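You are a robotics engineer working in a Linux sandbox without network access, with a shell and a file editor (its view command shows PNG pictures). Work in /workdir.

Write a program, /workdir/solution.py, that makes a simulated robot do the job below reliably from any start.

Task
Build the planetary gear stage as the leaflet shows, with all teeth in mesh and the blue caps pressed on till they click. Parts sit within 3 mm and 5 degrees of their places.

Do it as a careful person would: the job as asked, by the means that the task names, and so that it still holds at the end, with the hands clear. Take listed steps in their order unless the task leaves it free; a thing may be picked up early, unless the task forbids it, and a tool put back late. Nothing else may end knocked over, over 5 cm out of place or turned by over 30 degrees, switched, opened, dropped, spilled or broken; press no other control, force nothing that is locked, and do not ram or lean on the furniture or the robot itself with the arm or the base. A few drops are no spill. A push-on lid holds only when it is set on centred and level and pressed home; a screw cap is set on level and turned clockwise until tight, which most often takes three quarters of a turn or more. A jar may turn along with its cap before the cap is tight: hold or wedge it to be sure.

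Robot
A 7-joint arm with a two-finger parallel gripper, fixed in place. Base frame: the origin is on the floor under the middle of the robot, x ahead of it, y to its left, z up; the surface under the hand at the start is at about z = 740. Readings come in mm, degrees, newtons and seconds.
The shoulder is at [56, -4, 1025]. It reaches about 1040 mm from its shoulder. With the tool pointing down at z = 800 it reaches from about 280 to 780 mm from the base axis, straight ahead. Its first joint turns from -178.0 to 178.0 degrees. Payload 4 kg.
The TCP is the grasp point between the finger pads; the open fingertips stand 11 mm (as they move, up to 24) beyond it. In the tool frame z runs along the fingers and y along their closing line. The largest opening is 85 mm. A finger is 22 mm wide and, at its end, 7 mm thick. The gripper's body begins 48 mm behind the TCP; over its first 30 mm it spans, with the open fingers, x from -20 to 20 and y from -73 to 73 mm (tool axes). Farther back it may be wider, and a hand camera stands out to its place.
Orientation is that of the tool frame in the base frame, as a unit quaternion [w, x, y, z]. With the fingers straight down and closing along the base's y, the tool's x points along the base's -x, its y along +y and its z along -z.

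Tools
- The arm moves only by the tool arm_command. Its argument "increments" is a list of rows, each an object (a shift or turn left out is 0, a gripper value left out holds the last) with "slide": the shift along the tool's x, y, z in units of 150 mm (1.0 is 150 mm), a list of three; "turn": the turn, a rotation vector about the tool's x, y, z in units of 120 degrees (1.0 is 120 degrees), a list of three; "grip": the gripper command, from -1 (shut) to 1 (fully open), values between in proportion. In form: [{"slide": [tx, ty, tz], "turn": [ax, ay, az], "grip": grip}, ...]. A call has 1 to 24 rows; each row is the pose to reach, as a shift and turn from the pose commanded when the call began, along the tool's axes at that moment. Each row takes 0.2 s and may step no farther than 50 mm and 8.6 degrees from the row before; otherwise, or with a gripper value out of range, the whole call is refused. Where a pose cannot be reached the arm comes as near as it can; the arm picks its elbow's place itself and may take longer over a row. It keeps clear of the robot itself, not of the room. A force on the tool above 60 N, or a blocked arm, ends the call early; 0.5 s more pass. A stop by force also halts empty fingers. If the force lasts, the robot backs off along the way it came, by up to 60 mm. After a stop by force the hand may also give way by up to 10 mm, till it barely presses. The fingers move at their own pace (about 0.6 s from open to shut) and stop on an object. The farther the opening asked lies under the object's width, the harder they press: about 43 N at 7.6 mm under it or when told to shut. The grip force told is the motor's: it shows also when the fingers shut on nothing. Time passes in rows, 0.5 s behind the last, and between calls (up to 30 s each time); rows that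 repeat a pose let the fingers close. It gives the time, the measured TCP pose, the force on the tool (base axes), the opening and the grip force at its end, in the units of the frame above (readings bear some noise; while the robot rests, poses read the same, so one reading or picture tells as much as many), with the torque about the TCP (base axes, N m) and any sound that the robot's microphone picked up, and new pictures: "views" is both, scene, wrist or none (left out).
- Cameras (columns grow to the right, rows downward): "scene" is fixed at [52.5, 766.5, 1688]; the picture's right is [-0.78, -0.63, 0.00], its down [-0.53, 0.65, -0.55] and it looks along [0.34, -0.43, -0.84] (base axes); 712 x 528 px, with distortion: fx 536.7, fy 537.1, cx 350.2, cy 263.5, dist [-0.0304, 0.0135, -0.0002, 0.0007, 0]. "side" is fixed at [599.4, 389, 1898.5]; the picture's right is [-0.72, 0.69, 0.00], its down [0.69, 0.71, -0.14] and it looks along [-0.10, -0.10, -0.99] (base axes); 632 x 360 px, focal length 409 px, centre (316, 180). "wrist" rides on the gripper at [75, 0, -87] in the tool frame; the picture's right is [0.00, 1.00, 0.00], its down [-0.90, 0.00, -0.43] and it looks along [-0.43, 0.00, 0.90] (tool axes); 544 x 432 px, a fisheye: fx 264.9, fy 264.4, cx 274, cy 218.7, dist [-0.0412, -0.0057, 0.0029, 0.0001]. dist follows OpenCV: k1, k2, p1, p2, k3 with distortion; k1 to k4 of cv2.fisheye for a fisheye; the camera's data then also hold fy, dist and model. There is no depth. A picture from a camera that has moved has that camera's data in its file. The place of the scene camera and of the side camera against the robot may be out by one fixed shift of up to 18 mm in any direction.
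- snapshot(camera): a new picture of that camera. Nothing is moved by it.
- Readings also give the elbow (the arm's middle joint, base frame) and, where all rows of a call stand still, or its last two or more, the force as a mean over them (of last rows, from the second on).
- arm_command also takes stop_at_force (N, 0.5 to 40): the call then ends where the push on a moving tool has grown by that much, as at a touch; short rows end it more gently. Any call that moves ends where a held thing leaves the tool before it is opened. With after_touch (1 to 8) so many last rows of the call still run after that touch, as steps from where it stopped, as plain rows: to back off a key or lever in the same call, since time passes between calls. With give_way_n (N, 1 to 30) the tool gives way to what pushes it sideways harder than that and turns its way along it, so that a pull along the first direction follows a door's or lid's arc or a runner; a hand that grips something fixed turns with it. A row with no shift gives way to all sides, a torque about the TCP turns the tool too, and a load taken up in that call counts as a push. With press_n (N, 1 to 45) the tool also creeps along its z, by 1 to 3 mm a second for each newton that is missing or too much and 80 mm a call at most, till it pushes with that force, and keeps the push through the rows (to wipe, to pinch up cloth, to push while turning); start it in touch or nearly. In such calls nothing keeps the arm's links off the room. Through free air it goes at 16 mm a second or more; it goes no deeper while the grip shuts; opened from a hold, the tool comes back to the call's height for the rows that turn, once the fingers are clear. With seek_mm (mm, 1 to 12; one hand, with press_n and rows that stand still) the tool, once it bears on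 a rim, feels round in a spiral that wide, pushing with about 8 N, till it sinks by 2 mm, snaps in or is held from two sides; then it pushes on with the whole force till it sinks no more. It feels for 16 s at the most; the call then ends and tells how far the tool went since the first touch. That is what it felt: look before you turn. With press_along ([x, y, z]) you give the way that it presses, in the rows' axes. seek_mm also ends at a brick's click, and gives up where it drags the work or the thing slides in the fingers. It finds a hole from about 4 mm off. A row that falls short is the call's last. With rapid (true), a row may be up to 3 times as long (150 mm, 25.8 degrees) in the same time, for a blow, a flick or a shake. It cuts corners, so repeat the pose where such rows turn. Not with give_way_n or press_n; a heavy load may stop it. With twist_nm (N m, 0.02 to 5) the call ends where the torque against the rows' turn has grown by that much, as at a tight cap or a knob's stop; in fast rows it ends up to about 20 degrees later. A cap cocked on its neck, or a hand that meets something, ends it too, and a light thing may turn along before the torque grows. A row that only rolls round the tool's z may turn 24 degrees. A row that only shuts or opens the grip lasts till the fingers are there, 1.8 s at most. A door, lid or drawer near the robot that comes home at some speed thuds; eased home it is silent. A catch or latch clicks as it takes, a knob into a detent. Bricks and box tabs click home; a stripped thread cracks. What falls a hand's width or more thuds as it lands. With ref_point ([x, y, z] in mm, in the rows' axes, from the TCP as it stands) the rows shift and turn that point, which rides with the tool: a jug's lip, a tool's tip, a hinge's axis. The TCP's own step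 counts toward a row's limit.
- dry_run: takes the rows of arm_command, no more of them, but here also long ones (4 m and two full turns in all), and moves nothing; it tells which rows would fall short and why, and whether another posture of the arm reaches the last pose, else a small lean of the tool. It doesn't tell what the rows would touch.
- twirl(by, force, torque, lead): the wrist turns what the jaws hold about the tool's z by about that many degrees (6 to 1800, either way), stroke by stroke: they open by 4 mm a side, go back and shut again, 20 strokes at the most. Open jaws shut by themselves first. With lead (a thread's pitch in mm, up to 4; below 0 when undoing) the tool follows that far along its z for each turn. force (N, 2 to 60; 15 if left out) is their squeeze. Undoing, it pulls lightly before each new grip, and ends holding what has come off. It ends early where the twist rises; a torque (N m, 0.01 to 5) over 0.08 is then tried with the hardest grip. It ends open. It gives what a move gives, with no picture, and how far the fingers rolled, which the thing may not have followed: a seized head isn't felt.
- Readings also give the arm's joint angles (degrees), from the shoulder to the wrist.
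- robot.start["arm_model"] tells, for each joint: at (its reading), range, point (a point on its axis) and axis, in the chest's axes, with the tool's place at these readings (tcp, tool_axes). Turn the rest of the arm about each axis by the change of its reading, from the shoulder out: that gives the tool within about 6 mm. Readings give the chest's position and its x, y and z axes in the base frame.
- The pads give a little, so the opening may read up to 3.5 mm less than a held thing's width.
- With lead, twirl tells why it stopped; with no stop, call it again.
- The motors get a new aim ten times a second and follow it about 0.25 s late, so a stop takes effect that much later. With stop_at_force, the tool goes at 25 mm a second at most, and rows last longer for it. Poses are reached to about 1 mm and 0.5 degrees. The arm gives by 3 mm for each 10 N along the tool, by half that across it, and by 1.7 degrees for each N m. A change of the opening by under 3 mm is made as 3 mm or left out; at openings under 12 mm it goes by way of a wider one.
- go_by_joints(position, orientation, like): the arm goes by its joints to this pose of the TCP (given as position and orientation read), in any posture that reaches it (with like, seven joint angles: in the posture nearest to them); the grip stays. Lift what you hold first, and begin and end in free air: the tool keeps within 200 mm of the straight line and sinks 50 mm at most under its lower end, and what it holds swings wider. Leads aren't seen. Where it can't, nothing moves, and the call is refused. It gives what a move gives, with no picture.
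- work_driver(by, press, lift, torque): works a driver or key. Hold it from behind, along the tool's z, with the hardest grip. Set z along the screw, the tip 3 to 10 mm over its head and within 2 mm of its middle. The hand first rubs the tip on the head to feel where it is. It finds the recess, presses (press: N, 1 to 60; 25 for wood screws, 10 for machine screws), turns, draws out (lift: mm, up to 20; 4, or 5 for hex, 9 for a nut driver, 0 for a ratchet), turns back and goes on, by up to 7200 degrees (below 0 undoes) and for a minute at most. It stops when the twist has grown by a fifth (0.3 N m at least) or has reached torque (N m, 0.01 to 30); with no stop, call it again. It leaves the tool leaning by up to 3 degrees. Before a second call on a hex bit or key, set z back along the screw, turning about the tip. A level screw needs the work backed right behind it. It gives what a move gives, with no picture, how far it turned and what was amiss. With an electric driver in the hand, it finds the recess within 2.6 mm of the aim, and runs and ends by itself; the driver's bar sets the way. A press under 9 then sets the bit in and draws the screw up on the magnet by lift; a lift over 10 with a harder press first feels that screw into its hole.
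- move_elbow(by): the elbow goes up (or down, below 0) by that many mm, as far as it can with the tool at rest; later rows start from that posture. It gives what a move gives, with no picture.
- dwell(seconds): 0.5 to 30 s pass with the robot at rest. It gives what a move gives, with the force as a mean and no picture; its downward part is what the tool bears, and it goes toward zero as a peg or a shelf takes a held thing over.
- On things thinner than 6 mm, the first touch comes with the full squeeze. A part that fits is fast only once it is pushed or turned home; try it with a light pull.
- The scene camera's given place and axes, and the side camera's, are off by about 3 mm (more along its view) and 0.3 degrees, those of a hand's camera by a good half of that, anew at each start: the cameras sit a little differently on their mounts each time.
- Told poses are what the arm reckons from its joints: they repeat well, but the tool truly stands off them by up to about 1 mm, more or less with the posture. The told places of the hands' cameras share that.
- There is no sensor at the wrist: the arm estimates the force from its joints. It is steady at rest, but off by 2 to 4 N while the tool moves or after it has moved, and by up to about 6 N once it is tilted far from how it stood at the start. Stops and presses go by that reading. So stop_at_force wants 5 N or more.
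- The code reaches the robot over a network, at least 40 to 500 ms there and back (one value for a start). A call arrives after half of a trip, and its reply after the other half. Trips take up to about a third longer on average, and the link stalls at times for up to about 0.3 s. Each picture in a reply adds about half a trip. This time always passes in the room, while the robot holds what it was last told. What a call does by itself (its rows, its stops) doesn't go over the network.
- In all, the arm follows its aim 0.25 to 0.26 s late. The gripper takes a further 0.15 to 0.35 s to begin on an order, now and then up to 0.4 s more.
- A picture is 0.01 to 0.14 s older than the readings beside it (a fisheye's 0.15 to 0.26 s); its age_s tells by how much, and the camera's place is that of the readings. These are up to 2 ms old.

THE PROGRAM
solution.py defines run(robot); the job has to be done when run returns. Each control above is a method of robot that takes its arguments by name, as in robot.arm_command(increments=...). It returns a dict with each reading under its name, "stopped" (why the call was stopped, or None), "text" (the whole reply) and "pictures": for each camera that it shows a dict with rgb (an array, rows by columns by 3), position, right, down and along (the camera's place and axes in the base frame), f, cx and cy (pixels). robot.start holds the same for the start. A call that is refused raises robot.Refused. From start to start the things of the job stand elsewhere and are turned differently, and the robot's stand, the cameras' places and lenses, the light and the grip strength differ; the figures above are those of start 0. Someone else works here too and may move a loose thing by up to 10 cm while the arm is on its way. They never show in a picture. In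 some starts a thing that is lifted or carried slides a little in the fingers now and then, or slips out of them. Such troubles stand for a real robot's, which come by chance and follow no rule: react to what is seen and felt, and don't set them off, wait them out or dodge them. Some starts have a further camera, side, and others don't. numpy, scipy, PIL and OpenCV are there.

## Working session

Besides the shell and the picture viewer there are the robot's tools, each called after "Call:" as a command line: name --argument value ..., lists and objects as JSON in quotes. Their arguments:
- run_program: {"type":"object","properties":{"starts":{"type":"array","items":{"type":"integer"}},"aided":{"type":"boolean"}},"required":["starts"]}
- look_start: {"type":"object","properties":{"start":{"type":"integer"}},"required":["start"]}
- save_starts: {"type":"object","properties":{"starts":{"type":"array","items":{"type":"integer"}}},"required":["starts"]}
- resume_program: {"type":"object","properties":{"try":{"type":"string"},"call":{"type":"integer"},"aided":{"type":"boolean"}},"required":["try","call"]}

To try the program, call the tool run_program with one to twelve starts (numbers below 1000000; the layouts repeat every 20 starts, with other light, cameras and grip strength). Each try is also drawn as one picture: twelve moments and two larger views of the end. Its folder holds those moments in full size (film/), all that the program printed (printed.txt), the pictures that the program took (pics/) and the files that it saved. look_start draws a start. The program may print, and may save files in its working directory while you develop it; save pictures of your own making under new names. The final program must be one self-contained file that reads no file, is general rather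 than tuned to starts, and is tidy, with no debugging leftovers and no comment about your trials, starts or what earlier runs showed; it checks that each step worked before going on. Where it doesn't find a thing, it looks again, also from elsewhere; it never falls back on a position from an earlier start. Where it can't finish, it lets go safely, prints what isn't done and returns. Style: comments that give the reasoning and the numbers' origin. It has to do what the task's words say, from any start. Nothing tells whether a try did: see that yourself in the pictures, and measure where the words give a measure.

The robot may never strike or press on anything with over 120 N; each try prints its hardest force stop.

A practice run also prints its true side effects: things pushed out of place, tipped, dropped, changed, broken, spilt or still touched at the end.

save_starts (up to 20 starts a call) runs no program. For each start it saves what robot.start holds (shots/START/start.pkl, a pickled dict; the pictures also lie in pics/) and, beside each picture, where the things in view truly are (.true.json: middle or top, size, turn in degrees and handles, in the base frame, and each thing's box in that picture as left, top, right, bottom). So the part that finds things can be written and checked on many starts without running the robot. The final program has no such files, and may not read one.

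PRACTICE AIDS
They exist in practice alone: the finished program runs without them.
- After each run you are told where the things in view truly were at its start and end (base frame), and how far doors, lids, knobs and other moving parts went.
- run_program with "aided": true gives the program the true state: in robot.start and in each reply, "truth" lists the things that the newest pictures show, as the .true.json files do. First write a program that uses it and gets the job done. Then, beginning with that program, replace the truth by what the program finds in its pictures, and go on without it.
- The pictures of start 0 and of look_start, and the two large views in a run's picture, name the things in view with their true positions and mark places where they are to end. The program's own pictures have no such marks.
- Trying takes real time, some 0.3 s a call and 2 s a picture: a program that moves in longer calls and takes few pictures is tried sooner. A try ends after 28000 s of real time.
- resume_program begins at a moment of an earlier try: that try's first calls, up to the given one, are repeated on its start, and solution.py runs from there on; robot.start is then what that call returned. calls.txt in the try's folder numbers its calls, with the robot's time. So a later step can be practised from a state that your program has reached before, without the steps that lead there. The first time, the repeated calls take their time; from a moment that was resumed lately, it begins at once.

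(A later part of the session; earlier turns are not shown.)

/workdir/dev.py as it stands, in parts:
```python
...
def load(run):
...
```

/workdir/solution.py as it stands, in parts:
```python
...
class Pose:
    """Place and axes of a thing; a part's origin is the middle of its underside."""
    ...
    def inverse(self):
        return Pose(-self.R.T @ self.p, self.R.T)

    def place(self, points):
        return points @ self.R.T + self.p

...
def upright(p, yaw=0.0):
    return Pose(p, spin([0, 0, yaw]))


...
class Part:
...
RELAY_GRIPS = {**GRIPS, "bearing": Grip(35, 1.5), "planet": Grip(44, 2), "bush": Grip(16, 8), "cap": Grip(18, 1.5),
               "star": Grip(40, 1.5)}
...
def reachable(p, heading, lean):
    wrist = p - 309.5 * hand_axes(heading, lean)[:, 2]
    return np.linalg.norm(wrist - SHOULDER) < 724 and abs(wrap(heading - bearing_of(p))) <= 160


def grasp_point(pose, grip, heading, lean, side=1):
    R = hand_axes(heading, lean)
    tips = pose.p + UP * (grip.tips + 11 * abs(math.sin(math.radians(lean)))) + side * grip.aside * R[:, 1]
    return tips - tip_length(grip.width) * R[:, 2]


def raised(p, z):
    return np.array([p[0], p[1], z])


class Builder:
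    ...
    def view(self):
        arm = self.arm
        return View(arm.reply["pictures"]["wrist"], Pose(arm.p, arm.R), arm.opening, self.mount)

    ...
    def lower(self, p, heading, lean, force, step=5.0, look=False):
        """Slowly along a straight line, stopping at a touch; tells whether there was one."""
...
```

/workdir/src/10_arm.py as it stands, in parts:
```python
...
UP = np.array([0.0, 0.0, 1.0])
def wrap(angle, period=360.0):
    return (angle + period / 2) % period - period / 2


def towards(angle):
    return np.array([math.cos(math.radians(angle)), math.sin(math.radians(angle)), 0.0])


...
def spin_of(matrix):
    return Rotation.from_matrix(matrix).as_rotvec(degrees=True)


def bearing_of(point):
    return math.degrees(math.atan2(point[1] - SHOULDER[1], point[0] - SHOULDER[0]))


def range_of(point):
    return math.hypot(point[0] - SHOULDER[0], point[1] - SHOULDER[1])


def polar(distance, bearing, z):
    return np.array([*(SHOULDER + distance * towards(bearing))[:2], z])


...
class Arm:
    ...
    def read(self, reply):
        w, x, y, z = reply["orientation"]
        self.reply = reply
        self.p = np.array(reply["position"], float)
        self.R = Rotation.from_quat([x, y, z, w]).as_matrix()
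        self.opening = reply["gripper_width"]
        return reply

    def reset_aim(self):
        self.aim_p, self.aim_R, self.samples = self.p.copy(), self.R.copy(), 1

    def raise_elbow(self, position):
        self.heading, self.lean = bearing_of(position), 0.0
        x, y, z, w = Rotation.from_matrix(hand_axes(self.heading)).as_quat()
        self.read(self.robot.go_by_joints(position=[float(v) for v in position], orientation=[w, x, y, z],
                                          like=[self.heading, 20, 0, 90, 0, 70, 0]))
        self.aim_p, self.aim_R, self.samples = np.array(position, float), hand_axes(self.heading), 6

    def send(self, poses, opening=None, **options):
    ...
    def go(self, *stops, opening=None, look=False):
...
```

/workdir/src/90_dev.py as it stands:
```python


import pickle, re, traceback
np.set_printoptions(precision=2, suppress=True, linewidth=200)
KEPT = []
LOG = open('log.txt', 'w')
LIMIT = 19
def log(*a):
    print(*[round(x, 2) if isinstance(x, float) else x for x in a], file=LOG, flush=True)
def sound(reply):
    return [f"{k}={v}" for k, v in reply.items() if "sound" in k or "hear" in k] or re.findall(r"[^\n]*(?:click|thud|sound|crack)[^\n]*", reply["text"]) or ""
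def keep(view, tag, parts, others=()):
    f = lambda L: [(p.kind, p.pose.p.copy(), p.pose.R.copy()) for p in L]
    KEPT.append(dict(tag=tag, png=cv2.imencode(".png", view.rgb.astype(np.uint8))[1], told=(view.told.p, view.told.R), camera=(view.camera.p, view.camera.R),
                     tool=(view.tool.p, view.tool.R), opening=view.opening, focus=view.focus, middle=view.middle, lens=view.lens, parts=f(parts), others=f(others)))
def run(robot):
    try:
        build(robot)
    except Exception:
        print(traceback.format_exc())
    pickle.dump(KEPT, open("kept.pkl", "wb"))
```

Call:
run_program --starts '[11,31,0,1,2,3,5,6]' --aided true

```text
start 11: the program ran to its end; ended at 215 s after 113 calls; force stops 0; side effects: none; picture: runs/011_start11/film.png
truly, at the start (base frame, mm): planet carrier middle [488.0, 307.0, 773.0], turned 147.0 degrees; sealed bearing middle [433.0, 178.0, 745.0], turned -8.0 degrees; sealed bearing middle [609.0, 378.0, 745.0], turned 67.0 degrees; sun gear middle [527.0, 109.0, 778.0], turned -5.0 degrees; bronze planet bush middle [595.0, 191.0, 755.0], turned -49.0 degrees; planet gear middle [251.0, 493.0, 752.0], turned 114.0 degrees; bronze planet bush middle [840.0, 64.0, 755.0], turned -14.0 degrees; planet gear middle [333.0, 429.0, 752.0], turned -15.0 degrees; bronze planet bush middle [381.0, 234.0, 755.0], turned 43.0 degrees; planet gear middle [319.0, 597.0, 752.0], turned 174.0 degrees; bronze planet bush middle [749.0, 81.0, 755.0], turned -82.0 degrees; planet gear middle [218.0, 707.0, 752.0], turned -172.0 degrees; ring gear middle [414.0, 518.0, 748.0], turned -44.0 degrees; carrier plate middle [269.0, 334.0, 749.0], turned -151.0 degrees; coupling hub middle [564.0, 473.0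, 754.0], turned -134.0 degrees; red coupling star middle [727.0, 180.0, 746.0], turned 24.0 degrees
truly, at the end (base frame, mm): planet carrier middle [488.0, 307.0, 773.0], turned 147.0 degrees; sealed bearing middle [434.0, 179.0, 745.0], turned -8.0 degrees; sealed bearing middle [609.0, 378.0, 745.0], turned 66.0 degrees; sun gear middle [526.0, 109.0, 778.0], turned -1.0 degrees; bronze planet bush middle [594.0, 191.0, 755.0], turned -50.0 degrees; planet gear middle [251.0, 493.0, 752.0], turned 114.0 degrees; bronze planet bush middle [840.0, 64.0, 755.0], turned -14.0 degrees; planet gear middle [333.0, 429.0, 752.0], turned -16.0 degrees; bronze planet bush middle [386.0, 335.0, 755.0], turned 44.0 degrees; planet gear middle [319.0, 597.0, 752.0], turned 172.0 degrees; bronze planet bush middle [749.0, 81.0, 755.0], turned -82.0 degrees; planet gear middle [218.0, 707.0, 752.0], turned -172.0 degrees; ring gear middle [414.0, 516.0, 748.0], turned -43.0 degrees; carrier plate middle [269.0, 335.0, 749.0], turned -151.0 degrees; coupling hub middle [564.0, 474.0, 754.0], turned -134.0 degrees; red coupling star middle [728.0, 180.0, 746.0], turned 25.0 degrees

start 31: the program ran to its end; ended at 232 s after 113 calls; force stops 0; side effects: none; picture: runs/011_start31/film.png
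truly, at the start (base frame, mm): planet carrier middle [488.0, 307.0, 773.0], turned 147.0 degrees; sealed bearing middle [433.0, 178.0, 745.0], turned -8.0 degrees; sealed bearing middle [609.0, 378.0, 745.0], turned 67.0 degrees; sun gear middle [527.0, 109.0, 778.0], turned -5.0 degrees; bronze planet bush middle [595.0, 191.0, 755.0], turned -49.0 degrees; planet gear middle [251.0, 493.0, 752.0], turned 114.0 degrees; bronze planet bush middle [840.0, 64.0, 755.0], turned -14.0 degrees; planet gear middle [333.0, 429.0, 752.0], turned -15.0 degrees; bronze planet bush middle [381.0, 234.0, 755.0], turned 43.0 degrees; planet gear middle [319.0, 597.0, 752.0], turned 174.0 degrees; bronze planet bush middle [749.0, 81.0, 755.0], turned -82.0 degrees; planet gear middle [218.0, 707.0, 752.0], turned -172.0 degrees; ring gear middle [414.0, 518.0, 748.0], turned -44.0 degrees; carrier plate middle [269.0, 334.0, 749.0], turned -151.0 degrees; coupling hub middle [564.0, 473.0, 754.0], turned -134.0 degrees; red coupling star middle [727.0, 180.0, 746.0], turned 24.0 degrees
truly, at the end (base frame, mm): planet carrier middle [488.0, 307.0, 773.0], turned 147.0 degrees; sealed bearing middle [433.0, 178.0, 745.0], turned -8.0 degrees; sealed bearing middle [608.0, 377.0, 745.0], turned 67.0 degrees; sun gear middle [527.0, 108.0, 778.0], turned -4.0 degrees; bronze planet bush middle [595.0, 190.0, 755.0], turned -51.0 degrees; planet gear middle [251.0, 493.0, 752.0], turned 114.0 degrees; bronze planet bush middle [840.0, 64.0, 755.0], turned -14.0 degrees; planet gear middle [333.0, 428.0, 752.0], turned -16.0 degrees; bronze planet bush middle [381.0, 234.0, 755.0], turned 44.0 degrees; planet gear middle [319.0, 597.0, 752.0], turned 173.0 degrees; bronze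 planet bush middle [756.0, 136.0, 755.0], turned -83.0 degrees; planet gear middle [218.0, 707.0, 752.0], turned -172.0 degrees; ring gear middle [414.0, 516.0, 748.0], turned -42.0 degrees; carrier plate middle [269.0, 334.0, 749.0], turned -152.0 degrees; coupling hub middle [565.0, 473.0, 754.0], turned -134.0 degrees; red coupling star middle [727.0, 180.0, 746.0], turned 25.0 degrees

start 0: the program ran to its end; ended at 223 s after 109 calls; force stops 0; side effects: none; picture: runs/011_start0/film.png
truly, at the start (base frame, mm): planet carrier middle [510.0, 282.0, 773.0], turned -91.0 degrees; sealed bearing middle [395.0, 72.0, 745.0], turned -26.0 degrees; sealed bearing middle [319.0, -100.0, 745.0], turned 21.0 degrees; sun gear middle [631.0, 360.0, 778.0], turned -118.0 degrees; bronze planet bush middle [531.0, -163.0, 755.0], turned 169.0 degrees; planet gear middle [429.0, 651.0, 752.0], turned -130.0 degrees; bronze planet bush middle [444.0, -76.0, 755.0], turned 174.0 degrees; planet gear middle [393.0, 491.0, 752.0], turned 35.0 degrees; bronze planet bush middle [400.0, 221.0, 755.0], turned 124.0 degrees; planet gear middle [674.0, 586.0, 752.0], turned 125.0 degrees; bronze planet bush middle [385.0, 270.0, 755.0], turned 151.0 degrees; planet gear middle [444.0, 789.0, 752.0], turned -64.0 degrees; ring gear middle [537.0, 481.0, 748.0], turned -73.0 degrees; carrier plate middle [355.0, 367.0, 749.0], turned -18.0 degrees; coupling hub middle [632.0, 164.0, 754.0], turned -168.0 degrees; red coupling star middle [332.0, 18.0, 746.0], turned -100.0 degrees
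truly, at the end (base frame, mm): planet carrier middle [510.0, 282.0, 773.0], turned -91.0 degrees; sealed bearing middle [396.0, 72.0, 745.0], turned -27.0 degrees; sealed bearing middle [320.0, -101.0, 745.0], turned 24.0 degrees; sun gear middle [631.0, 360.0, 778.0], turned -116.0 degrees; bronze planet bush middle [532.0, -163.0, 755.0], turned 171.0 degrees; planet gear middle [429.0, 651.0, 752.0], turned -130.0 degrees; bronze planet bush middle [445.0, -76.0, 755.0], turned 176.0 degrees; planet gear middle [393.0, 491.0, 752.0], turned 37.0 degrees; bronze planet bush middle [400.0, 221.0, 755.0], turned 124.0 degrees; planet gear middle [674.0, 586.0, 752.0], turned 125.0 degrees; bronze planet bush middle [384.0, 270.0, 755.0], turned 149.0 degrees; planet gear middle [444.0, 789.0, 752.0], turned -64.0 degrees; ring gear middle [537.0, 481.0, 748.0], turned -73.0 degrees; carrier plate middle [355.0, 367.0, 749.0], turned -19.0 degrees; coupling hub middle [632.0, 164.0, 754.0], turned -169.0 degrees; red coupling star middle [332.0, 18.0, 746.0], turned -101.0 degrees

start 1: the program ran to its end; ended at 170 s after 94 calls; force stops 0; side effects: none; picture: runs/011_start1/film.png
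truly, at the start (base frame, mm): planet carrier middle [510.0, 369.0, 773.0], turned -45.0 degrees; sealed bearing middle [526.0, 94.0, 745.0], turned 92.0 degrees; sealed bearing middle [668.0, 382.0, 745.0], turned -143.0 degrees; sun gear middle [428.0, 185.0, 778.0], turned -23.0 degrees; bronze planet bush middle [640.0, 343.0, 755.0], turned -36.0 degrees; planet gear middle [216.0, 503.0, 752.0], turned 95.0 degrees; bronze planet bush middle [640.0, -1.0, 755.0], turned 35.0 degrees; planet gear middle [289.0, 690.0, 752.0], turned 155.0 degrees; bronze planet bush middle [606.0, 231.0, 755.0], turned 99.0 degrees; planet gear middle [141.0, 543.0, 752.0], turned -113.0 degrees; bronze planet bush middle [507.0, 200.0, 755.0], turned -179.0 degrees; planet gear middle [257.0, 345.0, 752.0], turned -170.0 degrees; ring gear middle [377.0, 548.0, 748.0], turned 14.0 degrees; carrier plate middle [364.0, 287.0, 749.0], turned 132.0 degrees; coupling hub middle [859.0, -4.0, 754.0], turned 158.0 degrees; red coupling star middle [855.0, 150.0, 746.0], turned -69.0 degrees
truly, at the end (base frame, mm): planet carrier middle [510.0, 369.0, 773.0], turned -45.0 degrees; sealed bearing middle [563.0, 185.0, 745.0], turned 93.0 degrees; sealed bearing middle [668.0, 382.0, 745.0], turned -143.0 degrees; sun gear middle [428.0, 185.0, 778.0], turned -23.0 degrees; bronze planet bush middle [641.0, 344.0, 755.0], turned -39.0 degrees; planet gear middle [216.0, 503.0, 752.0], turned 91.0 degrees; bronze planet bush middle [641.0, -1.0, 755.0], turned 37.0 degrees; bronze planet bush middle [605.0, 231.0, 755.0], turned 98.0 degrees; planet gear middle [141.0, 543.0, 752.0], turned -113.0 degrees; bronze planet bush middle [506.0, 200.0, 755.0], turned -177.0 degrees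; planet gear middle [257.0, 345.0, 752.0], turned -169.0 degrees; ring gear middle [379.0, 551.0, 748.0], turned 11.0 degrees; carrier plate middle [364.0, 287.0, 749.0], turned 132.0 degrees; coupling hub middle [859.0, -4.0, 754.0], turned 158.0 degrees; red coupling star middle [855.0, 150.0, 746.0], turned -69.0 degrees; blue pin cap middle [759.0, 35.0, 747.0], turned -62.0 degrees

start 2: the program ran to its end; ended at 272 s after 127 calls; force stops 0; side effects: none; picture: runs/011_start2/film.png
truly, at the start (base frame, mm): planet carrier middle [399.0, 454.0, 773.0], turned -117.0 degrees; sealed bearing middle [560.0, 142.0, 745.0], turned -52.0 degrees; sealed bearing middle [226.0, 345.0, 745.0], turned 5.0 degrees; sun gear middle [293.0, 307.0, 778.0], turned -138.0 degrees; bronze planet bush middle [594.0, 404.0, 755.0], turned -75.0 degrees; planet gear middle [8.0, 527.0, 752.0], turned -178.0 degrees; bronze planet bush middle [393.0, 236.0, 755.0], turned -133.0 degrees; planet gear middle [241.0, 789.0, 752.0], turned -74.0 degrees; bronze planet bush middle [730.0, 80.0, 755.0], turned 171.0 degrees; planet gear middle [133.0, 660.0, 752.0], turned 135.0 degrees; bronze planet bush middle [347.0, 284.0, 755.0], turned 92.0 degrees; planet gear middle [-43.0, 672.0, 752.0], turned 112.0 degrees; ring gear middle [270.0, 633.0, 748.0], turned -42.0 degrees; carrier plate middle [129.0, 455.0, 749.0], turned -56.0 degrees; coupling hub middle [496.0, 182.0, 754.0], turned 119.0 degrees; red coupling star middle [499.0, 64.0, 746.0], turned 23.0 degrees
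truly, at the end (base frame, mm): planet carrier middle [399.0, 454.0, 773.0], turned -117.0 degrees; sealed bearing middle [560.0, 142.0, 745.0], turned -54.0 degrees; sealed bearing middle [226.0, 346.0, 745.0], turned 5.0 degrees; sun gear middle [292.0, 306.0, 778.0], turned -138.0 degrees; bronze planet bush middle [594.0, 404.0, 755.0], turned -73.0 degrees; planet gear middle [8.0, 526.0, 752.0], turned -178.0 degrees; bronze planet bush middle [393.0, 236.0, 755.0], turned -132.0 degrees; planet gear middle [241.0, 789.0, 752.0], turned -74.0 degrees; bronze planet bush middle [729.0, 79.0, 755.0], turned 171.0 degrees; planet gear middle [133.0, 661.0, 752.0], turned 134.0 degrees; bronze planet bush middle [346.0, 284.0, 755.0], turned 91.0 degrees; planet gear middle [-42.0, 673.0, 752.0], turned 113.0 degrees; ring gear middle [272.0, 634.0, 748.0], turned -43.0 degrees; carrier plate middle [129.0, 454.0, 749.0], turned -56.0 degrees; coupling hub middle [496.0, 182.0, 754.0], turned 120.0 degrees; red coupling star middle [498.0, 64.0, 746.0], turned 22.0 degrees

start 3: the program ran to its end; ended at 232 s after 117 calls; force stops 0; side effects: none; picture: runs/011_start3/film.png
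truly, at the start (base frame, mm): planet carrier middle [437.0, 329.0, 773.0], turned -49.0 degrees; sealed bearing middle [662.0, 324.0, 745.0], turned -104.0 degrees; sealed bearing middle [289.0, 478.0, 745.0], turned 157.0 degrees; sun gear middle [662.0, 237.0, 778.0], turned 57.0 degrees; bronze planet bush middle [497.0, 187.0, 755.0], turned -63.0 degrees; planet gear middle [49.0, 601.0, 752.0], turned 117.0 degrees; bronze planet bush middle [663.0, -8.0, 755.0], turned 94.0 degrees; planet gear middle [272.0, 286.0, 752.0], turned -66.0 degrees; bronze planet bush middle [834.0, 274.0, 755.0], turned 51.0 degrees; planet gear middle [410.0, 507.0, 752.0], turned -81.0 degrees; bronze planet bush middle [312.0, 212.0, 755.0], turned 0.0 degrees; planet gear middle [144.0, 742.0, 752.0], turned 180.0 degrees; ring gear middle [183.0, 554.0, 748.0], turned -36.0 degrees; carrier plate middle [212.0, 367.0, 749.0], turned 37.0 degrees; coupling hub middle [550.0, 389.0, 754.0], turned -31.0 degrees; red coupling star middle [745.0, -67.0, 746.0], turned -129.0 degrees
truly, at the end (base frame, mm): planet carrier middle [437.0, 329.0, 773.0], turned -49.0 degrees; sealed bearing middle [662.0, 323.0, 745.0], turned -105.0 degrees; sealed bearing middle [290.0, 478.0, 745.0], turned 166.0 degrees; sun gear middle [663.0, 236.0, 778.0], turned 56.0 degrees; bronze planet bush middle [497.0, 186.0, 755.0], turned -62.0 degrees; planet gear middle [50.0, 602.0, 752.0], turned 116.0 degrees; bronze planet bush middle [663.0, -9.0, 755.0], turned 96.0 degrees; planet gear middle [272.0, 286.0, 752.0], turned -65.0 degrees; bronze planet bush middle [834.0, 274.0, 755.0], turned 51.0 degrees; planet gear middle [411.0, 507.0, 752.0], turned -80.0 degrees; bronze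 planet bush middle [313.0, 211.0, 755.0], turned -2.0 degrees; planet gear middle [144.0, 742.0, 752.0], turned 180.0 degrees; ring gear middle [185.0, 556.0, 748.0], turned -37.0 degrees; carrier plate middle [212.0, 367.0, 749.0], turned 36.0 degrees; coupling hub middle [551.0, 388.0, 754.0], turned -35.0 degrees; red coupling star middle [668.0, 121.0, 746.0], turned -115.0 degrees
Traceback (most recent call last):
  File "solution.py", line 1068, in run
    build(robot)
    ~~~~~^^^^^^^
  File "solution.py", line 1042, in build
    arm.go((raised(at - 75 * towards(arm.heading), 900), arm.heading, 0), opening=85, look=True)
    ~~~~~~^^^^^^^^^^^^^^^^^^^^^^^^^^^^^^^^^^^^^^^^^^^^^^^^^^^^^^^^^^^^^^^^^^^^^^^^^^^^^^^^^^^^^^
  File "solution.py", line 116, in go
    reply = self.send(now, opening, **({"views": "wrist"} if look and not poses else {}))
  File "solution.py", line 86, in send
    reply = self.read(self.robot.arm_command(increments=rows, **options))
                      ~~~~~~~~~~~~~~~~~~~~~~^^^^^^^^^^^^^^^^^^^^^^^^^^^^
Refused: row 1 steps farther than a row can; nothing moved

start 5: the program ran to its end; ended at 213 s after 110 calls; force stops 0; side effects: none; picture: runs/011_start5/film.png
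truly, at the start (base frame, mm): planet carrier middle [606.0, 206.0, 773.0], turned -170.0 degrees; sealed bearing middle [397.0, 157.0, 745.0], turned -111.0 degrees; sealed bearing middle [471.0, 120.0, 745.0], turned -34.0 degrees; sun gear middle [723.0, -146.0, 778.0], turned 99.0 degrees; bronze planet bush middle [571.0, 56.0, 755.0], turned 109.0 degrees; planet gear middle [589.0, 590.0, 752.0], turned 115.0 degrees; bronze planet bush middle [455.0, -160.0, 755.0], turned -141.0 degrees; planet gear middle [507.0, 513.0, 752.0], turned 136.0 degrees; bronze planet bush middle [480.0, -113.0, 755.0], turned -75.0 degrees; planet gear middle [485.0, 601.0, 752.0], turned -4.0 degrees; bronze planet bush middle [523.0, -212.0, 755.0], turned 110.0 degrees; planet gear middle [548.0, 708.0, 752.0], turned 36.0 degrees; ring gear middle [595.0, 381.0, 748.0], turned 0.0 degrees; carrier plate middle [445.0, 344.0, 749.0], turned -107.0 degrees; coupling hub middle [586.0, -288.0, 754.0], turned -148.0 degrees; red coupling star middle [583.0, -49.0, 746.0], turned -6.0 degrees
truly, at the end (base frame, mm): planet carrier middle [606.0, 206.0, 773.0], turned -170.0 degrees; sealed bearing middle [397.0, 158.0, 745.0], turned -110.0 degrees; sealed bearing middle [471.0, 121.0, 745.0], turned -31.0 degrees; sun gear middle [723.0, -145.0, 778.0], turned 99.0 degrees; bronze planet bush middle [571.0, 57.0, 755.0], turned 110.0 degrees; planet gear middle [589.0, 590.0, 752.0], turned 115.0 degrees; bronze planet bush middle [455.0, -159.0, 755.0], turned -140.0 degrees; planet gear middle [507.0, 514.0, 752.0], turned 135.0 degrees; bronze planet bush middle [480.0, -113.0, 755.0], turned -74.0 degrees; planet gear middle [485.0, 601.0, 752.0], turned -4.0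 degrees; bronze planet bush middle [523.0, -211.0, 755.0], turned 110.0 degrees; planet gear middle [548.0, 708.0, 752.0], turned 36.0 degrees; ring gear middle [593.0, 380.0, 748.0], turned 3.0 degrees; carrier plate middle [444.0, 345.0, 749.0], turned -106.0 degrees; coupling hub middle [586.0, -287.0, 754.0], turned -148.0 degrees; red coupling star middle [582.0, -48.0, 746.0], turned -7.0 degrees

start 6: the program ran to its end; ended at 146 s after 74 calls; force stops 0; side effects: none; picture: runs/011_start6/film.png
truly, at the start (base frame, mm): planet carrier middle [350.0, 504.0, 773.0], turned 49.0 degrees; sealed bearing middle [544.0, 186.0, 745.0], turned -90.0 degrees; sealed bearing middle [441.0, 597.0, 745.0], turned 8.0 degrees; sun gear middle [614.0, 436.0, 778.0], turned 136.0 degrees; bronze planet bush middle [409.0, 204.0, 755.0], turned 105.0 degrees; planet gear middle [197.0, 418.0, 752.0], turned 82.0 degrees; bronze planet bush middle [327.0, 372.0, 755.0], turned 132.0 degrees; planet gear middle [69.0, 778.0, 752.0], turned -51.0 degrees; bronze planet bush middle [714.0, 427.0, 755.0], turned 108.0 degrees; planet gear middle [-102.0, 757.0, 752.0], turned 25.0 degrees; bronze planet bush middle [251.0, 353.0, 755.0], turned -111.0 degrees; planet gear middle [35.0, 697.0, 752.0], turned -107.0 degrees; ring gear middle [227.0, 711.0, 748.0], turned -22.0 degrees; carrier plate middle [114.0, 591.0, 749.0], turned 61.0 degrees; coupling hub middle [317.0, 294.0, 754.0], turned -42.0 degrees; red coupling star middle [452.0, 314.0, 746.0], turned -53.0 degrees
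truly, at the end (base frame, mm): planet carrier middle [350.0, 504.0, 773.0], turned 49.0 degrees; sealed bearing middle [540.0, 192.0, 745.0], turned -86.0 degrees; sealed bearing middle [441.0, 597.0, 745.0], turned 8.0 degrees; sun gear middle [614.0, 436.0, 778.0], turned 136.0 degrees; bronze planet bush middle [409.0, 203.0, 755.0], turned 105.0 degrees; planet gear middle [196.0, 418.0, 752.0], turned 84.0 degrees; bronze planet bush middle [327.0, 372.0, 755.0], turned 131.0 degrees; planet gear middle [69.0, 778.0, 752.0], turned -51.0 degrees; bronze planet bush middle [714.0, 427.0, 755.0], turned 108.0 degrees; planet gear middle [-102.0, 757.0, 752.0], turned 25.0 degrees; bronze planet bush middle [251.0, 352.0, 755.0], turned -110.0 degrees; planet gear middle [36.0, 697.0, 752.0], turned -98.0 degrees; ring gear middle [227.0, 711.0, 748.0], turned -22.0 degrees; carrier plate middle [114.0, 590.0, 749.0], turned 61.0 degrees; coupling hub middle [317.0, 294.0, 754.0], turned -42.0 degrees; red coupling star middle [451.0, 314.0, 746.0], turned -54.0 degrees
```

```bash
cd /workdir; for s in 11 31 0 1 2 3 5 6; do echo "--- $s"; grep -E "EVENT|FELL|missed|blocked" runs/011_start$s/log.txt | cut -c1-200; done
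```

```text
--- 11
missed bush 0.0
EVENT done 12 214.8
--- 31
missed bush 0.0
EVENT done 12 231.5
--- 0
EVENT done 12 223.2
--- 1
missed bearing 0.0
EVENT done 10 169.8
--- 2
EVENT done 14 271.5
--- 3
EVENT 13 star back dt 8.7 w 39.5 0.0 up 111 far 143 tocar 369 stopped in row 11: the held thing left the tool; the commanded pose is now the measured one thud
--- 5
EVENT done 12 212.9
--- 6
EVENT 1 bearing rise dt 1.4 w 34.4 23.2 up 119 far 1 tocar 374 stopped in row 3: the held thing left the tool; the commanded pose is now the measured one None
   FELL [-4.77  6.85  5.  ] tilt 0
EVENT 6 planet rise dt 1.5 w 25.5 0.0 up 108 far 0 tocar 370 stopped in row 3: the held thing left the tool; the commanded pose is now the measured one None
   FELL [34.15 80.63 12.  ] tilt 0
   FELL [-136.85   59.63   12.  ] tilt 0
   FELL [ 1.15 -0.37 12.  ] tilt 0
EVENT done 9 145.8
```

```bash
cd /workdir && python3 - <<'E'
import re
s=open('src/10_arm.py').read()
s=s.replace("""        self.aim_p, self.aim_R, self.samples = self.p.copy(), self.R.copy(), 1
""","""        self.aim_p, self.aim_R, self.samples = self.p.copy(), self.R.copy(), 1
        heading = math.degrees(math.atan2(self.R[0, 1], -self.R[1, 1]))
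        self.heading = bearing_of(self.p) + wrap(heading - bearing_of(self.p))
        self.lean = math.degrees(math.atan2(self.R[2, 0], -self.R[2, 2]))
""")
s=s.replace("""            reply = self.send(now, opening, **({"views": "wrist"} if look and not poses else {}))
        return reply""","""            reply = self.send(now, opening, **({"views": "wrist"} if look and not poses else {}))
            if reply["stopped"]:
                break
        return reply""")
open('src/10_arm.py','w').write(s)
E
cat > probes/carry.py <<'E'

NAMES={'planet carrier':'carrier','sealed bearing':'bearing','sun gear':'sun','bronze planet bush':'bush','planet gear':'planet','ring gear':'ring','carrier plate':'plate','coupling hub':'hub','red coupling star':'star','blue pin cap':'cap'}
def things(reply):
    t = reply.get("truth") or []
    return t["things"] if isinstance(t, dict) else t
def build(robot):
    b = Builder(robot); arm = b.arm
    T = [t for t in things(robot.start) if t["name"] in NAMES]
    car = np.array([t for t in T if t["name"] == "planet carrier"][0]["centre"])
    arm.raise_elbow(polar(420, bearing_of(arm.p), 1000))
    order = ["bearing", "sun", "bush", "planet", "ring", "plate", "cap", "hub", "star"]
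    T = sorted([t for t in T if NAMES[t["name"]] in order], key=lambda t: order.index(NAMES[t["name"]]))
    n = 0
    def near(t, at):
        return min([u for u in things(arm.reply) if u["name"] == t["name"]], key=lambda u: np.linalg.norm(np.array(u["centre"][:2]) - at[:2]), default=None)
    for t in T * 3:
        if t["tilt"] > 5: continue
        kind = NAMES[t["name"]]; grip = RELAY_GRIPS[kind]
        pose = upright([*t["centre"][:2], 740])
        h = bearing_of(pose.p)
        if kind == "star": h = h + wrap(t["yaw"] + 30 + 90 - h, 60)
        p = grasp_point(pose, grip, h, 0)
        if not reachable(p + UP * 118, h, 0): continue
        up = raised(p, p[2] + 118)
        arm.go((raised(arm.aim_p, max(arm.aim_p[2], 890)), arm.heading, 0), (up, h, 0), (p + UP * 35, h, 0), opening=min(85, grip.width + 16))
        if b.lower(p, h, 0, 8, step=9): log("blocked", kind); continue
        arm.send([(arm.aim_p, arm.aim_R)], 0)
        if abs(arm.opening + 1 - grip.width) > 4: log("missed", kind, arm.opening); continue
        t0, w0 = arm.reply["clock"], arm.opening; n += 1
        hand = Pose(arm.p, arm.R).inverse() @ Pose(t["centre"])
        over = raised(p + (car - pose.p), up[2])
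        if not reachable(over, h, 0): over = polar(640, bearing_of(over), over[2])
        lost = False
        for name, stop in (("rise", (up, h, 0)), ("travel", (over, bearing_of(over), 0)), ("back", (up, h, 0)), ("near", (p + UP * 25, h, 0))):
            r = arm.go(stop, look=name == "near")
            at = Pose(arm.p, arm.R).place(hand.p)
            if r["stopped"] or abs(arm.opening - w0) > 1 or r.get("heard"):
                log("EVENT", n, kind, name, f"dt {r['clock'] - t0:.1f} w {w0} {arm.opening} up {arm.p[2] - p[2]:.0f} far {np.linalg.norm((arm.p - p)[:2]):.0f}", (r["stopped"] or "")[:45], r.get("heard"))
                if arm.opening < w0 - 5:
                    lost = True
                    arm.go((raised(at - 75 * towards(arm.heading), 900), arm.heading, 0), opening=85, look=True)
                    keep(b.view(), "drop", [Part(kind, upright(raised(at, 740)))])
                    u = near(t, at)
                    if u: log("   FELL", np.array(u["centre"]) - [at[0], at[1], 740], "tilt", u["tilt"]); t.update(u)
                    break
        if not lost:
            u = near(t, at)
            d = arm.R.T @ (np.array(u["centre"]) - at) if u else None
            log("SLID" if u and (abs(d[2]) > 2 or u["tilt"] > 2) else "ok", n, kind, d, u and u["tilt"], u and wrap(u["yaw"] - t["yaw"]))
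            b.lower(p - UP, h, 0, 8, step=9)
            if u: t["centre"] = [u["centre"][0], u["centre"][1], t["centre"][2]]; t["yaw"] = u["yaw"]
            arm.send([(arm.aim_p, arm.aim_R)], min(85, grip.width + 16))
    log("EVENT done", n, arm.reply["clock"])
E
cat src/[0-5]*.py probes/carry.py src/90_dev.py > solution.py
```

```text
(no output)
```

Call:
run_program --starts '[11,3,6,23,26]' --aided true

```text
start 11: the program ran to its end; ended at 659 s after 338 calls; force stops 0; side effects: none; picture: runs/012_start11/film.png
truly, at the start (base frame, mm): planet carrier middle [488.0, 307.0, 773.0], turned 147.0 degrees; sealed bearing middle [433.0, 178.0, 745.0], turned -8.0 degrees; sealed bearing middle [609.0, 378.0, 745.0], turned 67.0 degrees; sun gear middle [527.0, 109.0, 778.0], turned -5.0 degrees; bronze planet bush middle [595.0, 191.0, 755.0], turned -49.0 degrees; planet gear middle [251.0, 493.0, 752.0], turned 114.0 degrees; bronze planet bush middle [840.0, 64.0, 755.0], turned -14.0 degrees; planet gear middle [333.0, 429.0, 752.0], turned -15.0 degrees; bronze planet bush middle [381.0, 234.0, 755.0], turned 43.0 degrees; planet gear middle [319.0, 597.0, 752.0], turned 174.0 degrees; bronze planet bush middle [749.0, 81.0, 755.0], turned -82.0 degrees; planet gear middle [218.0, 707.0, 752.0], turned -172.0 degrees; ring gear middle [414.0, 518.0, 748.0], turned -44.0 degrees; carrier plate middle [269.0, 334.0, 749.0], turned -151.0 degrees; coupling hub middle [564.0, 473.0, 754.0], turned -134.0 degrees; red coupling star middle [727.0, 180.0, 746.0], turned 24.0 degrees
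truly, at the end (base frame, mm): planet carrier middle [488.0, 307.0, 773.0], turned 147.0 degrees; sealed bearing middle [445.0, 160.0, 745.0], turned -5.0 degrees; sealed bearing middle [601.0, 384.0, 745.0], turned 70.0 degrees; sun gear middle [575.0, 75.0, 754.0], turned 70.0 degrees; bronze planet bush middle [594.0, 192.0, 755.0], turned -51.0 degrees; planet gear middle [251.0, 494.0, 752.0], turned 114.0 degrees; bronze planet bush middle [840.0, 64.0, 755.0], turned -14.0 degrees; planet gear middle [322.0, 432.0, 752.0], turned -9.0 degrees; bronze planet bush middle [381.0, 234.0, 755.0], turned 44.0 degrees; planet gear middle [319.0, 597.0, 752.0], turned 175.0 degrees; bronze planet bush middle [749.0, 81.0, 755.0], turned -76.0 degrees; planet gear middle [218.0, 707.0, 752.0], turned -172.0 degrees; ring gear middle [455.0, 484.0, 748.0], turned -39.0 degrees; carrier plate middle [269.0, 334.0, 749.0], turned -152.0 degrees; coupling hub middle [564.0, 472.0, 754.0], turned -134.0 degrees; red coupling star middle [729.0, 180.0, 746.0], turned 25.0 degrees

start 3: the program ran to its end; ended at 678 s after 335 calls; force stops 0; side effects: none; picture: runs/012_start3/film.png
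truly, at the start (base frame, mm): planet carrier middle [437.0, 329.0, 773.0], turned -49.0 degrees; sealed bearing middle [662.0, 324.0, 745.0], turned -104.0 degrees; sealed bearing middle [289.0, 478.0, 745.0], turned 157.0 degrees; sun gear middle [662.0, 237.0, 778.0], turned 57.0 degrees; bronze planet bush middle [497.0, 187.0, 755.0], turned -63.0 degrees; planet gear middle [49.0, 601.0, 752.0], turned 117.0 degrees; bronze planet bush middle [663.0, -8.0, 755.0], turned 94.0 degrees; planet gear middle [272.0, 286.0, 752.0], turned -66.0 degrees; bronze planet bush middle [834.0, 274.0, 755.0], turned 51.0 degrees; planet gear middle [410.0, 507.0, 752.0], turned -81.0 degrees; bronze planet bush middle [312.0, 212.0, 755.0], turned 0.0 degrees; planet gear middle [144.0, 742.0, 752.0], turned 180.0 degrees; ring gear middle [183.0, 554.0, 748.0], turned -36.0 degrees; carrier plate middle [212.0, 367.0, 749.0], turned 37.0 degrees; coupling hub middle [550.0, 389.0, 754.0], turned -31.0 degrees; red coupling star middle [745.0, -67.0, 746.0], turned -129.0 degrees
truly, at the end (base frame, mm): planet carrier middle [437.0, 329.0, 773.0], turned -49.0 degrees; sealed bearing middle [665.0, 322.0, 745.0], turned -107.0 degrees; sealed bearing middle [376.0, 414.0, 745.0], turned -115.0 degrees; sun gear middle [664.0, 236.0, 778.0], turned 56.0 degrees; bronze planet bush middle [497.0, 185.0, 755.0], turned -61.0 degrees; planet gear middle [51.0, 603.0, 752.0], turned 116.0 degrees; bronze planet bush middle [664.0, -11.0, 755.0], turned 104.0 degrees; planet gear middle [274.0, 286.0, 752.0], turned -66.0 degrees; bronze planet bush middle [834.0, 274.0, 755.0], turned 51.0 degrees; planet gear middle [412.0, 506.0, 752.0], turned -81.0 degrees; bronze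 planet bush middle [313.0, 210.0, 755.0], turned -3.0 degrees; planet gear middle [144.0, 742.0, 752.0], turned 180.0 degrees; ring gear middle [188.0, 556.0, 748.0], turned -37.0 degrees; carrier plate middle [214.0, 368.0, 749.0], turned 32.0 degrees; coupling hub middle [554.0, 389.0, 754.0], turned -32.0 degrees; red coupling star middle [744.0, -68.0, 746.0], turned -138.0 degrees

start 6: the program ran to its end; ended at 476 s after 229 calls; force stops 0; side effects: none; picture: runs/012_start6/film.png
truly, at the start (base frame, mm): planet carrier middle [350.0, 504.0, 773.0], turned 49.0 degrees; sealed bearing middle [544.0, 186.0, 745.0], turned -90.0 degrees; sealed bearing middle [441.0, 597.0, 745.0], turned 8.0 degrees; sun gear middle [614.0, 436.0, 778.0], turned 136.0 degrees; bronze planet bush middle [409.0, 204.0, 755.0], turned 105.0 degrees; planet gear middle [197.0, 418.0, 752.0], turned 82.0 degrees; bronze planet bush middle [327.0, 372.0, 755.0], turned 132.0 degrees; planet gear middle [69.0, 778.0, 752.0], turned -51.0 degrees; bronze planet bush middle [714.0, 427.0, 755.0], turned 108.0 degrees; planet gear middle [-102.0, 757.0, 752.0], turned 25.0 degrees; bronze planet bush middle [251.0, 353.0, 755.0], turned -111.0 degrees; planet gear middle [35.0, 697.0, 752.0], turned -107.0 degrees; ring gear middle [227.0, 711.0, 748.0], turned -22.0 degrees; carrier plate middle [114.0, 591.0, 749.0], turned 61.0 degrees; coupling hub middle [317.0, 294.0, 754.0], turned -42.0 degrees; red coupling star middle [452.0, 314.0, 746.0], turned -53.0 degrees
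truly, at the end (base frame, mm): planet carrier middle [350.0, 504.0, 773.0], turned 49.0 degrees; sealed bearing middle [543.0, 188.0, 745.0], turned -85.0 degrees; sealed bearing middle [441.0, 597.0, 745.0], turned 8.0 degrees; sun gear middle [614.0, 436.0, 778.0], turned 136.0 degrees; bronze planet bush middle [410.0, 204.0, 755.0], turned 105.0 degrees; planet gear middle [193.0, 421.0, 752.0], turned 83.0 degrees; bronze planet bush middle [326.0, 372.0, 755.0], turned 130.0 degrees; planet gear middle [69.0, 778.0, 752.0], turned -51.0 degrees; bronze planet bush middle [714.0, 427.0, 755.0], turned 108.0 degrees; planet gear middle [-102.0, 757.0, 752.0], turned 25.0 degrees; bronze planet bush middle [251.0, 353.0, 755.0], turned -103.0 degrees; planet gear middle [24.0, 700.0, 752.0], turned -112.0 degrees; ring gear middle [227.0, 711.0, 748.0], turned -22.0 degrees; carrier plate middle [113.0, 590.0, 749.0], turned 59.0 degrees; coupling hub middle [356.0, 390.0, 754.0], turned -25.0 degrees; red coupling star middle [452.0, 313.0, 746.0], turned -53.0 degrees

start 23: the program ran to its end; ended at 719 s after 340 calls; force stops 0; side effects: none; picture: runs/012_start23/film.png
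truly, at the start (base frame, mm): planet carrier middle [437.0, 329.0, 773.0], turned -49.0 degrees; sealed bearing middle [662.0, 324.0, 745.0], turned -104.0 degrees; sealed bearing middle [289.0, 478.0, 745.0], turned 157.0 degrees; sun gear middle [662.0, 237.0, 778.0], turned 57.0 degrees; bronze planet bush middle [497.0, 187.0, 755.0], turned -63.0 degrees; planet gear middle [49.0, 601.0, 752.0], turned 117.0 degrees; bronze planet bush middle [663.0, -8.0, 755.0], turned 94.0 degrees; planet gear middle [272.0, 286.0, 752.0], turned -66.0 degrees; bronze planet bush middle [834.0, 274.0, 755.0], turned 51.0 degrees; planet gear middle [410.0, 507.0, 752.0], turned -81.0 degrees; bronze planet bush middle [312.0, 212.0, 755.0], turned 0.0 degrees; planet gear middle [144.0, 742.0, 752.0], turned 180.0 degrees; ring gear middle [183.0, 554.0, 748.0], turned -36.0 degrees; carrier plate middle [212.0, 367.0, 749.0], turned 37.0 degrees; coupling hub middle [550.0, 389.0, 754.0], turned -31.0 degrees; red coupling star middle [745.0, -67.0, 746.0], turned -129.0 degrees
truly, at the end (base frame, mm): planet carrier middle [437.0, 329.0, 773.0], turned -49.0 degrees; sealed bearing middle [652.0, 340.0, 745.0], turned -105.0 degrees; sealed bearing middle [289.0, 478.0, 745.0], turned 157.0 degrees; sun gear middle [662.0, 237.0, 778.0], turned 56.0 degrees; bronze planet bush middle [496.0, 187.0, 755.0], turned -62.0 degrees; planet gear middle [50.0, 602.0, 752.0], turned 115.0 degrees; bronze planet bush middle [636.0, 127.0, 750.0], turned 75.0 degrees; planet gear middle [272.0, 286.0, 752.0], turned -65.0 degrees; bronze planet bush middle [834.0, 274.0, 755.0], turned 51.0 degrees; planet gear middle [410.0, 507.0, 752.0], turned -81.0 degrees; bronze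 planet bush middle [313.0, 212.0, 755.0], turned -2.0 degrees; planet gear middle [144.0, 742.0, 752.0], turned 180.0 degrees; ring gear middle [186.0, 556.0, 748.0], turned -37.0 degrees; carrier plate middle [212.0, 368.0, 749.0], turned 36.0 degrees; coupling hub middle [550.0, 388.0, 754.0], turned -32.0 degrees; red coupling star middle [746.0, -67.0, 746.0], turned -129.0 degrees

start 26: the program ran to its end; ended at 436 s after 232 calls; force stops 0; side effects: none; picture: runs/012_start26/film.png
truly, at the start (base frame, mm): planet carrier middle [350.0, 504.0, 773.0], turned 49.0 degrees; sealed bearing middle [544.0, 186.0, 745.0], turned -90.0 degrees; sealed bearing middle [441.0, 597.0, 745.0], turned 8.0 degrees; sun gear middle [614.0, 436.0, 778.0], turned 136.0 degrees; bronze planet bush middle [409.0, 204.0, 755.0], turned 105.0 degrees; planet gear middle [197.0, 418.0, 752.0], turned 82.0 degrees; bronze planet bush middle [327.0, 372.0, 755.0], turned 132.0 degrees; planet gear middle [69.0, 778.0, 752.0], turned -51.0 degrees; bronze planet bush middle [714.0, 428.0, 755.0], turned 108.0 degrees; planet gear middle [-102.0, 757.0, 752.0], turned 25.0 degrees; bronze planet bush middle [251.0, 353.0, 755.0], turned -111.0 degrees; planet gear middle [35.0, 697.0, 752.0], turned -107.0 degrees; ring gear middle [227.0, 711.0, 748.0], turned -22.0 degrees; carrier plate middle [114.0, 591.0, 749.0], turned 61.0 degrees; coupling hub middle [317.0, 295.0, 754.0], turned -42.0 degrees; red coupling star middle [452.0, 314.0, 746.0], turned -53.0 degrees
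truly, at the end (base frame, mm): planet carrier middle [350.0, 504.0, 773.0], turned 49.0 degrees; sealed bearing middle [546.0, 186.0, 745.0], turned -84.0 degrees; sealed bearing middle [441.0, 597.0, 745.0], turned 8.0 degrees; sun gear middle [614.0, 436.0, 778.0], turned 136.0 degrees; bronze planet bush middle [409.0, 205.0, 755.0], turned 105.0 degrees; planet gear middle [239.0, 448.0, 752.0], turned 56.0 degrees; bronze planet bush middle [327.0, 372.0, 755.0], turned 132.0 degrees; planet gear middle [69.0, 778.0, 752.0], turned -51.0 degrees; bronze planet bush middle [714.0, 428.0, 755.0], turned 108.0 degrees; planet gear middle [-102.0, 757.0, 752.0], turned 25.0 degrees; bronze planet bush middle [251.0, 352.0, 755.0], turned -111.0 degrees; planet gear middle [35.0, 698.0, 752.0], turned -108.0 degrees; ring gear middle [227.0, 711.0, 748.0], turned -22.0 degrees; carrier plate middle [114.0, 591.0, 749.0], turned 58.0 degrees; coupling hub middle [316.0, 296.0, 754.0], turned -42.0 degrees; red coupling star middle [429.0, 375.0, 746.0], turned -55.0 degrees
```

```bash
cd /workdir; for s in 11 3 6 23 26; do echo "--- $s"; grep -E "EVENT|FELL|missed|blocked|SLID" runs/012_start$s/log.txt | cut -c1-200; done
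```

```text
--- 11
EVENT 2 bearing rise dt 1.3 w 34.8 0.0 up 119 far 1 stopped in row 3: the held thing left the too None
   FELL [-6.94  6.19  5.  ] tilt 0
SLID 7 planet [-0.04  0.42  2.2 ] 0 0.0
EVENT 10 ring travel dt 2.3 w 13.2 0.0 up 118 far 32 stopped in row 1: the held thing left the too None
   FELL [23.16 -4.12  8.  ] tilt 0
EVENT 14 bearing rise dt 1.5 w 34.8 23.6 up 118 far 0 stopped in row 3: the held thing left the too None
   FELL [ 11.32 -17.18   5.  ] tilt 0
SLID 20 planet [-0.75  0.43  3.3 ] 0 0.0
SLID 23 ring [-1.92  2.17 13.39] 11 3.0
EVENT 29 sun back dt 5.0 w 14.4 0.0 up 118 far 1 stopped in row 5: the held thing left the too thud
   FELL [ 47.04 -34.84  14.  ] tilt 102
EVENT 34 planet rise dt 1.3 w 44.4 32.8 up 118 far 0 stopped in row 3: the held thing left the too None
   FELL [-10.97   2.59  12.  ] tilt 0
SLID 36 ring [-0.72 -1.28  3.26] 2 0.0
EVENT done 39 659.4
--- 3
SLID 3 sun [0.83 0.16 4.1 ] 0 -1.0
SLID 5 bush [ 0.27  0.4  13.3 ] 1 10.0
SLID 13 star [-0.63 -0.47  3.2 ] 0 -5.0
EVENT 15 bearing travel dt 2.7 w 34.7 23.5 up 117 far 190 stopped in row 5: the held thing left the too thud
   FELL [-50.22  68.     5.  ] tilt 180
SLID 23 ring [-0.7   0.45  6.62] 4 0.0
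SLID 27 bearing [0.36 1.02 2.5 ] 0 -2.0
EVENT 36 plate rise dt 1.3 w 43.7 0.0 up 116 far 1 stopped in row 3: the held thing left the too None
   FELL [1.48 1.42 9.  ] tilt 0
EVENT 38 star near dt 9.7 w 39.5 0.0 up 27 far 1 stopped in row 4: the held thing left the too thud
   FELL [-0.82 -1.37  6.  ] tilt 0
EVENT done 38 677.4
--- 6
SLID 4 bush [-0.52  0.43 12.4 ] 2 9.0
EVENT 7 plate rise dt 1.8 w 44.0 33.3 up 118 far 0 stopped in row 3: the held thing left the too None
   FELL [-0.41 -1.33  9.  ] tilt 0
SLID 12 bush [-0.14 -0.96  2.1 ] 0 -2.0
EVENT 14 planet rise dt 1.4 w 44.5 26.0 up 117 far 1 stopped in row 3: the held thing left the too None
   FELL [-3.63  4.11 12.  ] tilt 0
EVENT 17 hub travel dt 3.1 w 40.0 0.0 up 118 far 157 stopped in row 5: the held thing left the too thud
   FELL [  7.   -59.66  14.  ] tilt 0
EVENT 24 planet rise dt 1.5 w 44.0 1.7 up 118 far 1 stopped in row 3: the held thing left the too None
   FELL [-11.4    2.33  12.  ] tilt 0
EVENT done 27 475.4
--- 23
EVENT 5 bush travel dt 3.3 w 15.8 0.0 up 118 far 215 stopped in row 6: the held thing left the too thud
   FELL [-81.83  -2.02  15.  ] tilt 0
EVENT 14 bearing rise dt 1.5 w 33.8 23.0 up 118 far 0 stopped in row 3: the held thing left the too None
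   FELL [-1.28  9.82  5.  ] tilt 0
EVENT 27 bearing rise dt 1.4 w 34.9 23.8 up 118 far 1 stopped in row 3: the held thing left the too None
   FELL [-9.61  5.58  5.  ] tilt 0
EVENT 29 sun near dt 7.2 w 14.4 0.0 up 25 far 0 stopped in row 5: the held thing left the too None
   FELL [-0.22 -0.62 38.  ] tilt 0
SLID 33 planet [-0.22  0.14  5.2 ] 1 -2.0
EVENT done 39 718.9
--- 26
EVENT 5 planet rise dt 1.4 w 44.4 33.7 up 119 far 1 stopped in row 3: the held thing left the too None
   FELL [-21.54   9.12  12.  ] tilt 0
EVENT 9 star travel dt 2.8 w 39.6 8.8 up 118 far 141 stopped in row 5: the held thing left the too thud
   FELL [ 32.01 -55.34   6.  ] tilt 0
EVENT 14 planet travel dt 2.5 w 44.0 28.4 up 118 far 132 stopped in row 4: the held thing left the too thud
   FELL [-54.56 -37.9   12.  ] tilt 0
EVENT 27 star back dt 4.5 w 39.6 28.4 up 118 far 1 stopped in row 4: the held thing left the too thud
   FELL [  1.87 -12.14   6.  ] tilt 0
EVENT done 27 436.0
```

```bash
cd /workdir && export OMP_NUM_THREADS=1 OPENBLAS_NUM_THREADS=1 && cat > t1.py <<'E'
from dev import *
for run in ('010_start4','010_start11'):
  V=load(run)
  for i,v in enumerate(V):
    if v.tag in('calib',) or (v.tag in ('held','pick') and v.parts[0].kind in ('planet',)):
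        T=v.tool.inverse()@v.told
        print(i,v.tag,v.parts[0].kind,T.p,spin_of(T.R), round(wrap(v.tool.yaw-bearing_of(v.tool.p))),round(range_of(v.tool.p)))
E
python3 t1.py
```

```text
0 calib carrier [ 73.81  -0.25 -87.34] [-20.08 -20.01  88.39] 0 529
1 calib carrier [ 76.05  -0.66 -87.34] [-19.87 -20.06  88.43] 130 529
2 calib carrier [ 76.19  -0.78 -87.35] [-19.94 -20.03  88.36] 130 529
3 calib carrier [ 73.94  -0.31 -87.62] [-20.11 -19.98  88.4 ] 0 529
4 calib carrier [ 75.84   1.11 -87.49] [-20.   -19.96  88.42] -130 529
5 calib carrier [ 75.78   0.78 -87.08] [-20.11 -19.95  88.41] -130 529
39 pick planet [ 74.41  -0.81 -87.6 ] [-19.91 -20.11  88.38] 11 431
40 pick planet [ 74.23  -0.76 -87.38] [-20.03 -20.11  88.42] 11 507
41 held planet [ 74.67   1.27 -87.5 ] [-19.99 -19.94  88.39] -77 538
44 pick planet [ 74.21  -1.   -87.38] [-20.05 -20.01  88.35] -11 555
45 pick planet [ 74.24  -0.41 -87.68] [-20.02 -20.02  88.46] -9 631
46 held planet [ 74.08  -0.45 -87.37] [-20.1  -20.03  88.33] 8 565
49 pick planet [ 74.59  -1.34 -87.5 ] [-20.03 -20.08  88.35] 7 473
50 pick planet [ 74.36  -1.13 -87.49] [-20.02 -20.03  88.29] 5 551
51 held planet [ 75.72  -0.99 -87.4 ] [-19.9  -20.03  88.36] 95 527
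54 pick planet [ 74.15  -0.54 -87.42] [-19.97 -20.07  88.42] -9 572
55 pick planet [ 74.01  -0.8  -87.51] [-20.1  -20.01  88.29] -7 649
56 held planet [ 76.08   0.73 -87.33] [-20.   -19.83  88.45] -151 497
0 calib carrier [ 76.28  -0.35 -87.51] [-20.09 -19.86  88.4 ] 0 529
1 calib carrier [ 74.77   1.4  -87.54] [-20.02 -20.12  88.34] 130 530
2 calib carrier [ 74.59   1.5  -87.73] [-20.01 -20.12  88.33] 130 529
3 calib carrier [ 76.3   -0.57 -87.7 ] [-20.08 -19.9   88.31] 0 529
4 calib carrier [ 73.82  -0.98 -87.8 ] [-19.95 -20.    88.38] -130 529
5 calib carrier [ 74.11  -0.78 -87.5 ] [-19.79 -20.05  88.37] -130 529
39 pick planet [ 76.46   0.16 -87.38] [-20.05 -19.91  88.31] 1 435
40 pick planet [ 76.3    0.05 -87.39] [-20.13 -19.81  88.39] 0 511
41 held planet [ 75.21  -1.41 -87.46] [-19.91 -19.92  88.41] -65 542
44 pick planet [ 76.27   0.37 -87.53] [-20.08 -19.97  88.44] -3 455
45 pick planet [ 76.54   0.2  -87.52] [-20.11 -19.92  88.45] -1 529
46 held planet [ 76.68   0.18 -87.51] [-20.09 -19.94  88.42] 20 561
49 pick planet [ 76.48   0.56 -87.39] [-20.07 -19.89  88.36] 11 579
50 pick planet [ 76.33   0.67 -87.27] [-20.08 -19.94  88.42] 9 653
51 held planet [ 74.95   1.11 -87.41] [-20.13 -20.17  88.25] 107 517
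54 pick planet [ 76.69   0.8  -87.58] [-20.11 -20.    88.33] 0 656
55 pick planet [ 76.4    0.51 -87.51] [-20.11 -19.93  88.35] 0 724
56 held planet [ 76.52   0.43 -87.05] [-20.15 -20.    88.34] 0 639
57 pick planet [ 76.29   0.89 -87.47] [-20.07 -19.99  88.37] -5 566
58 pick planet [ 76.67   0.77 -87.37] [-20.12 -20.03  88.38] -4 640
59 held planet [ 73.51  -0.21 -87.37] [-19.94 -20.12  88.35] -157 497
```

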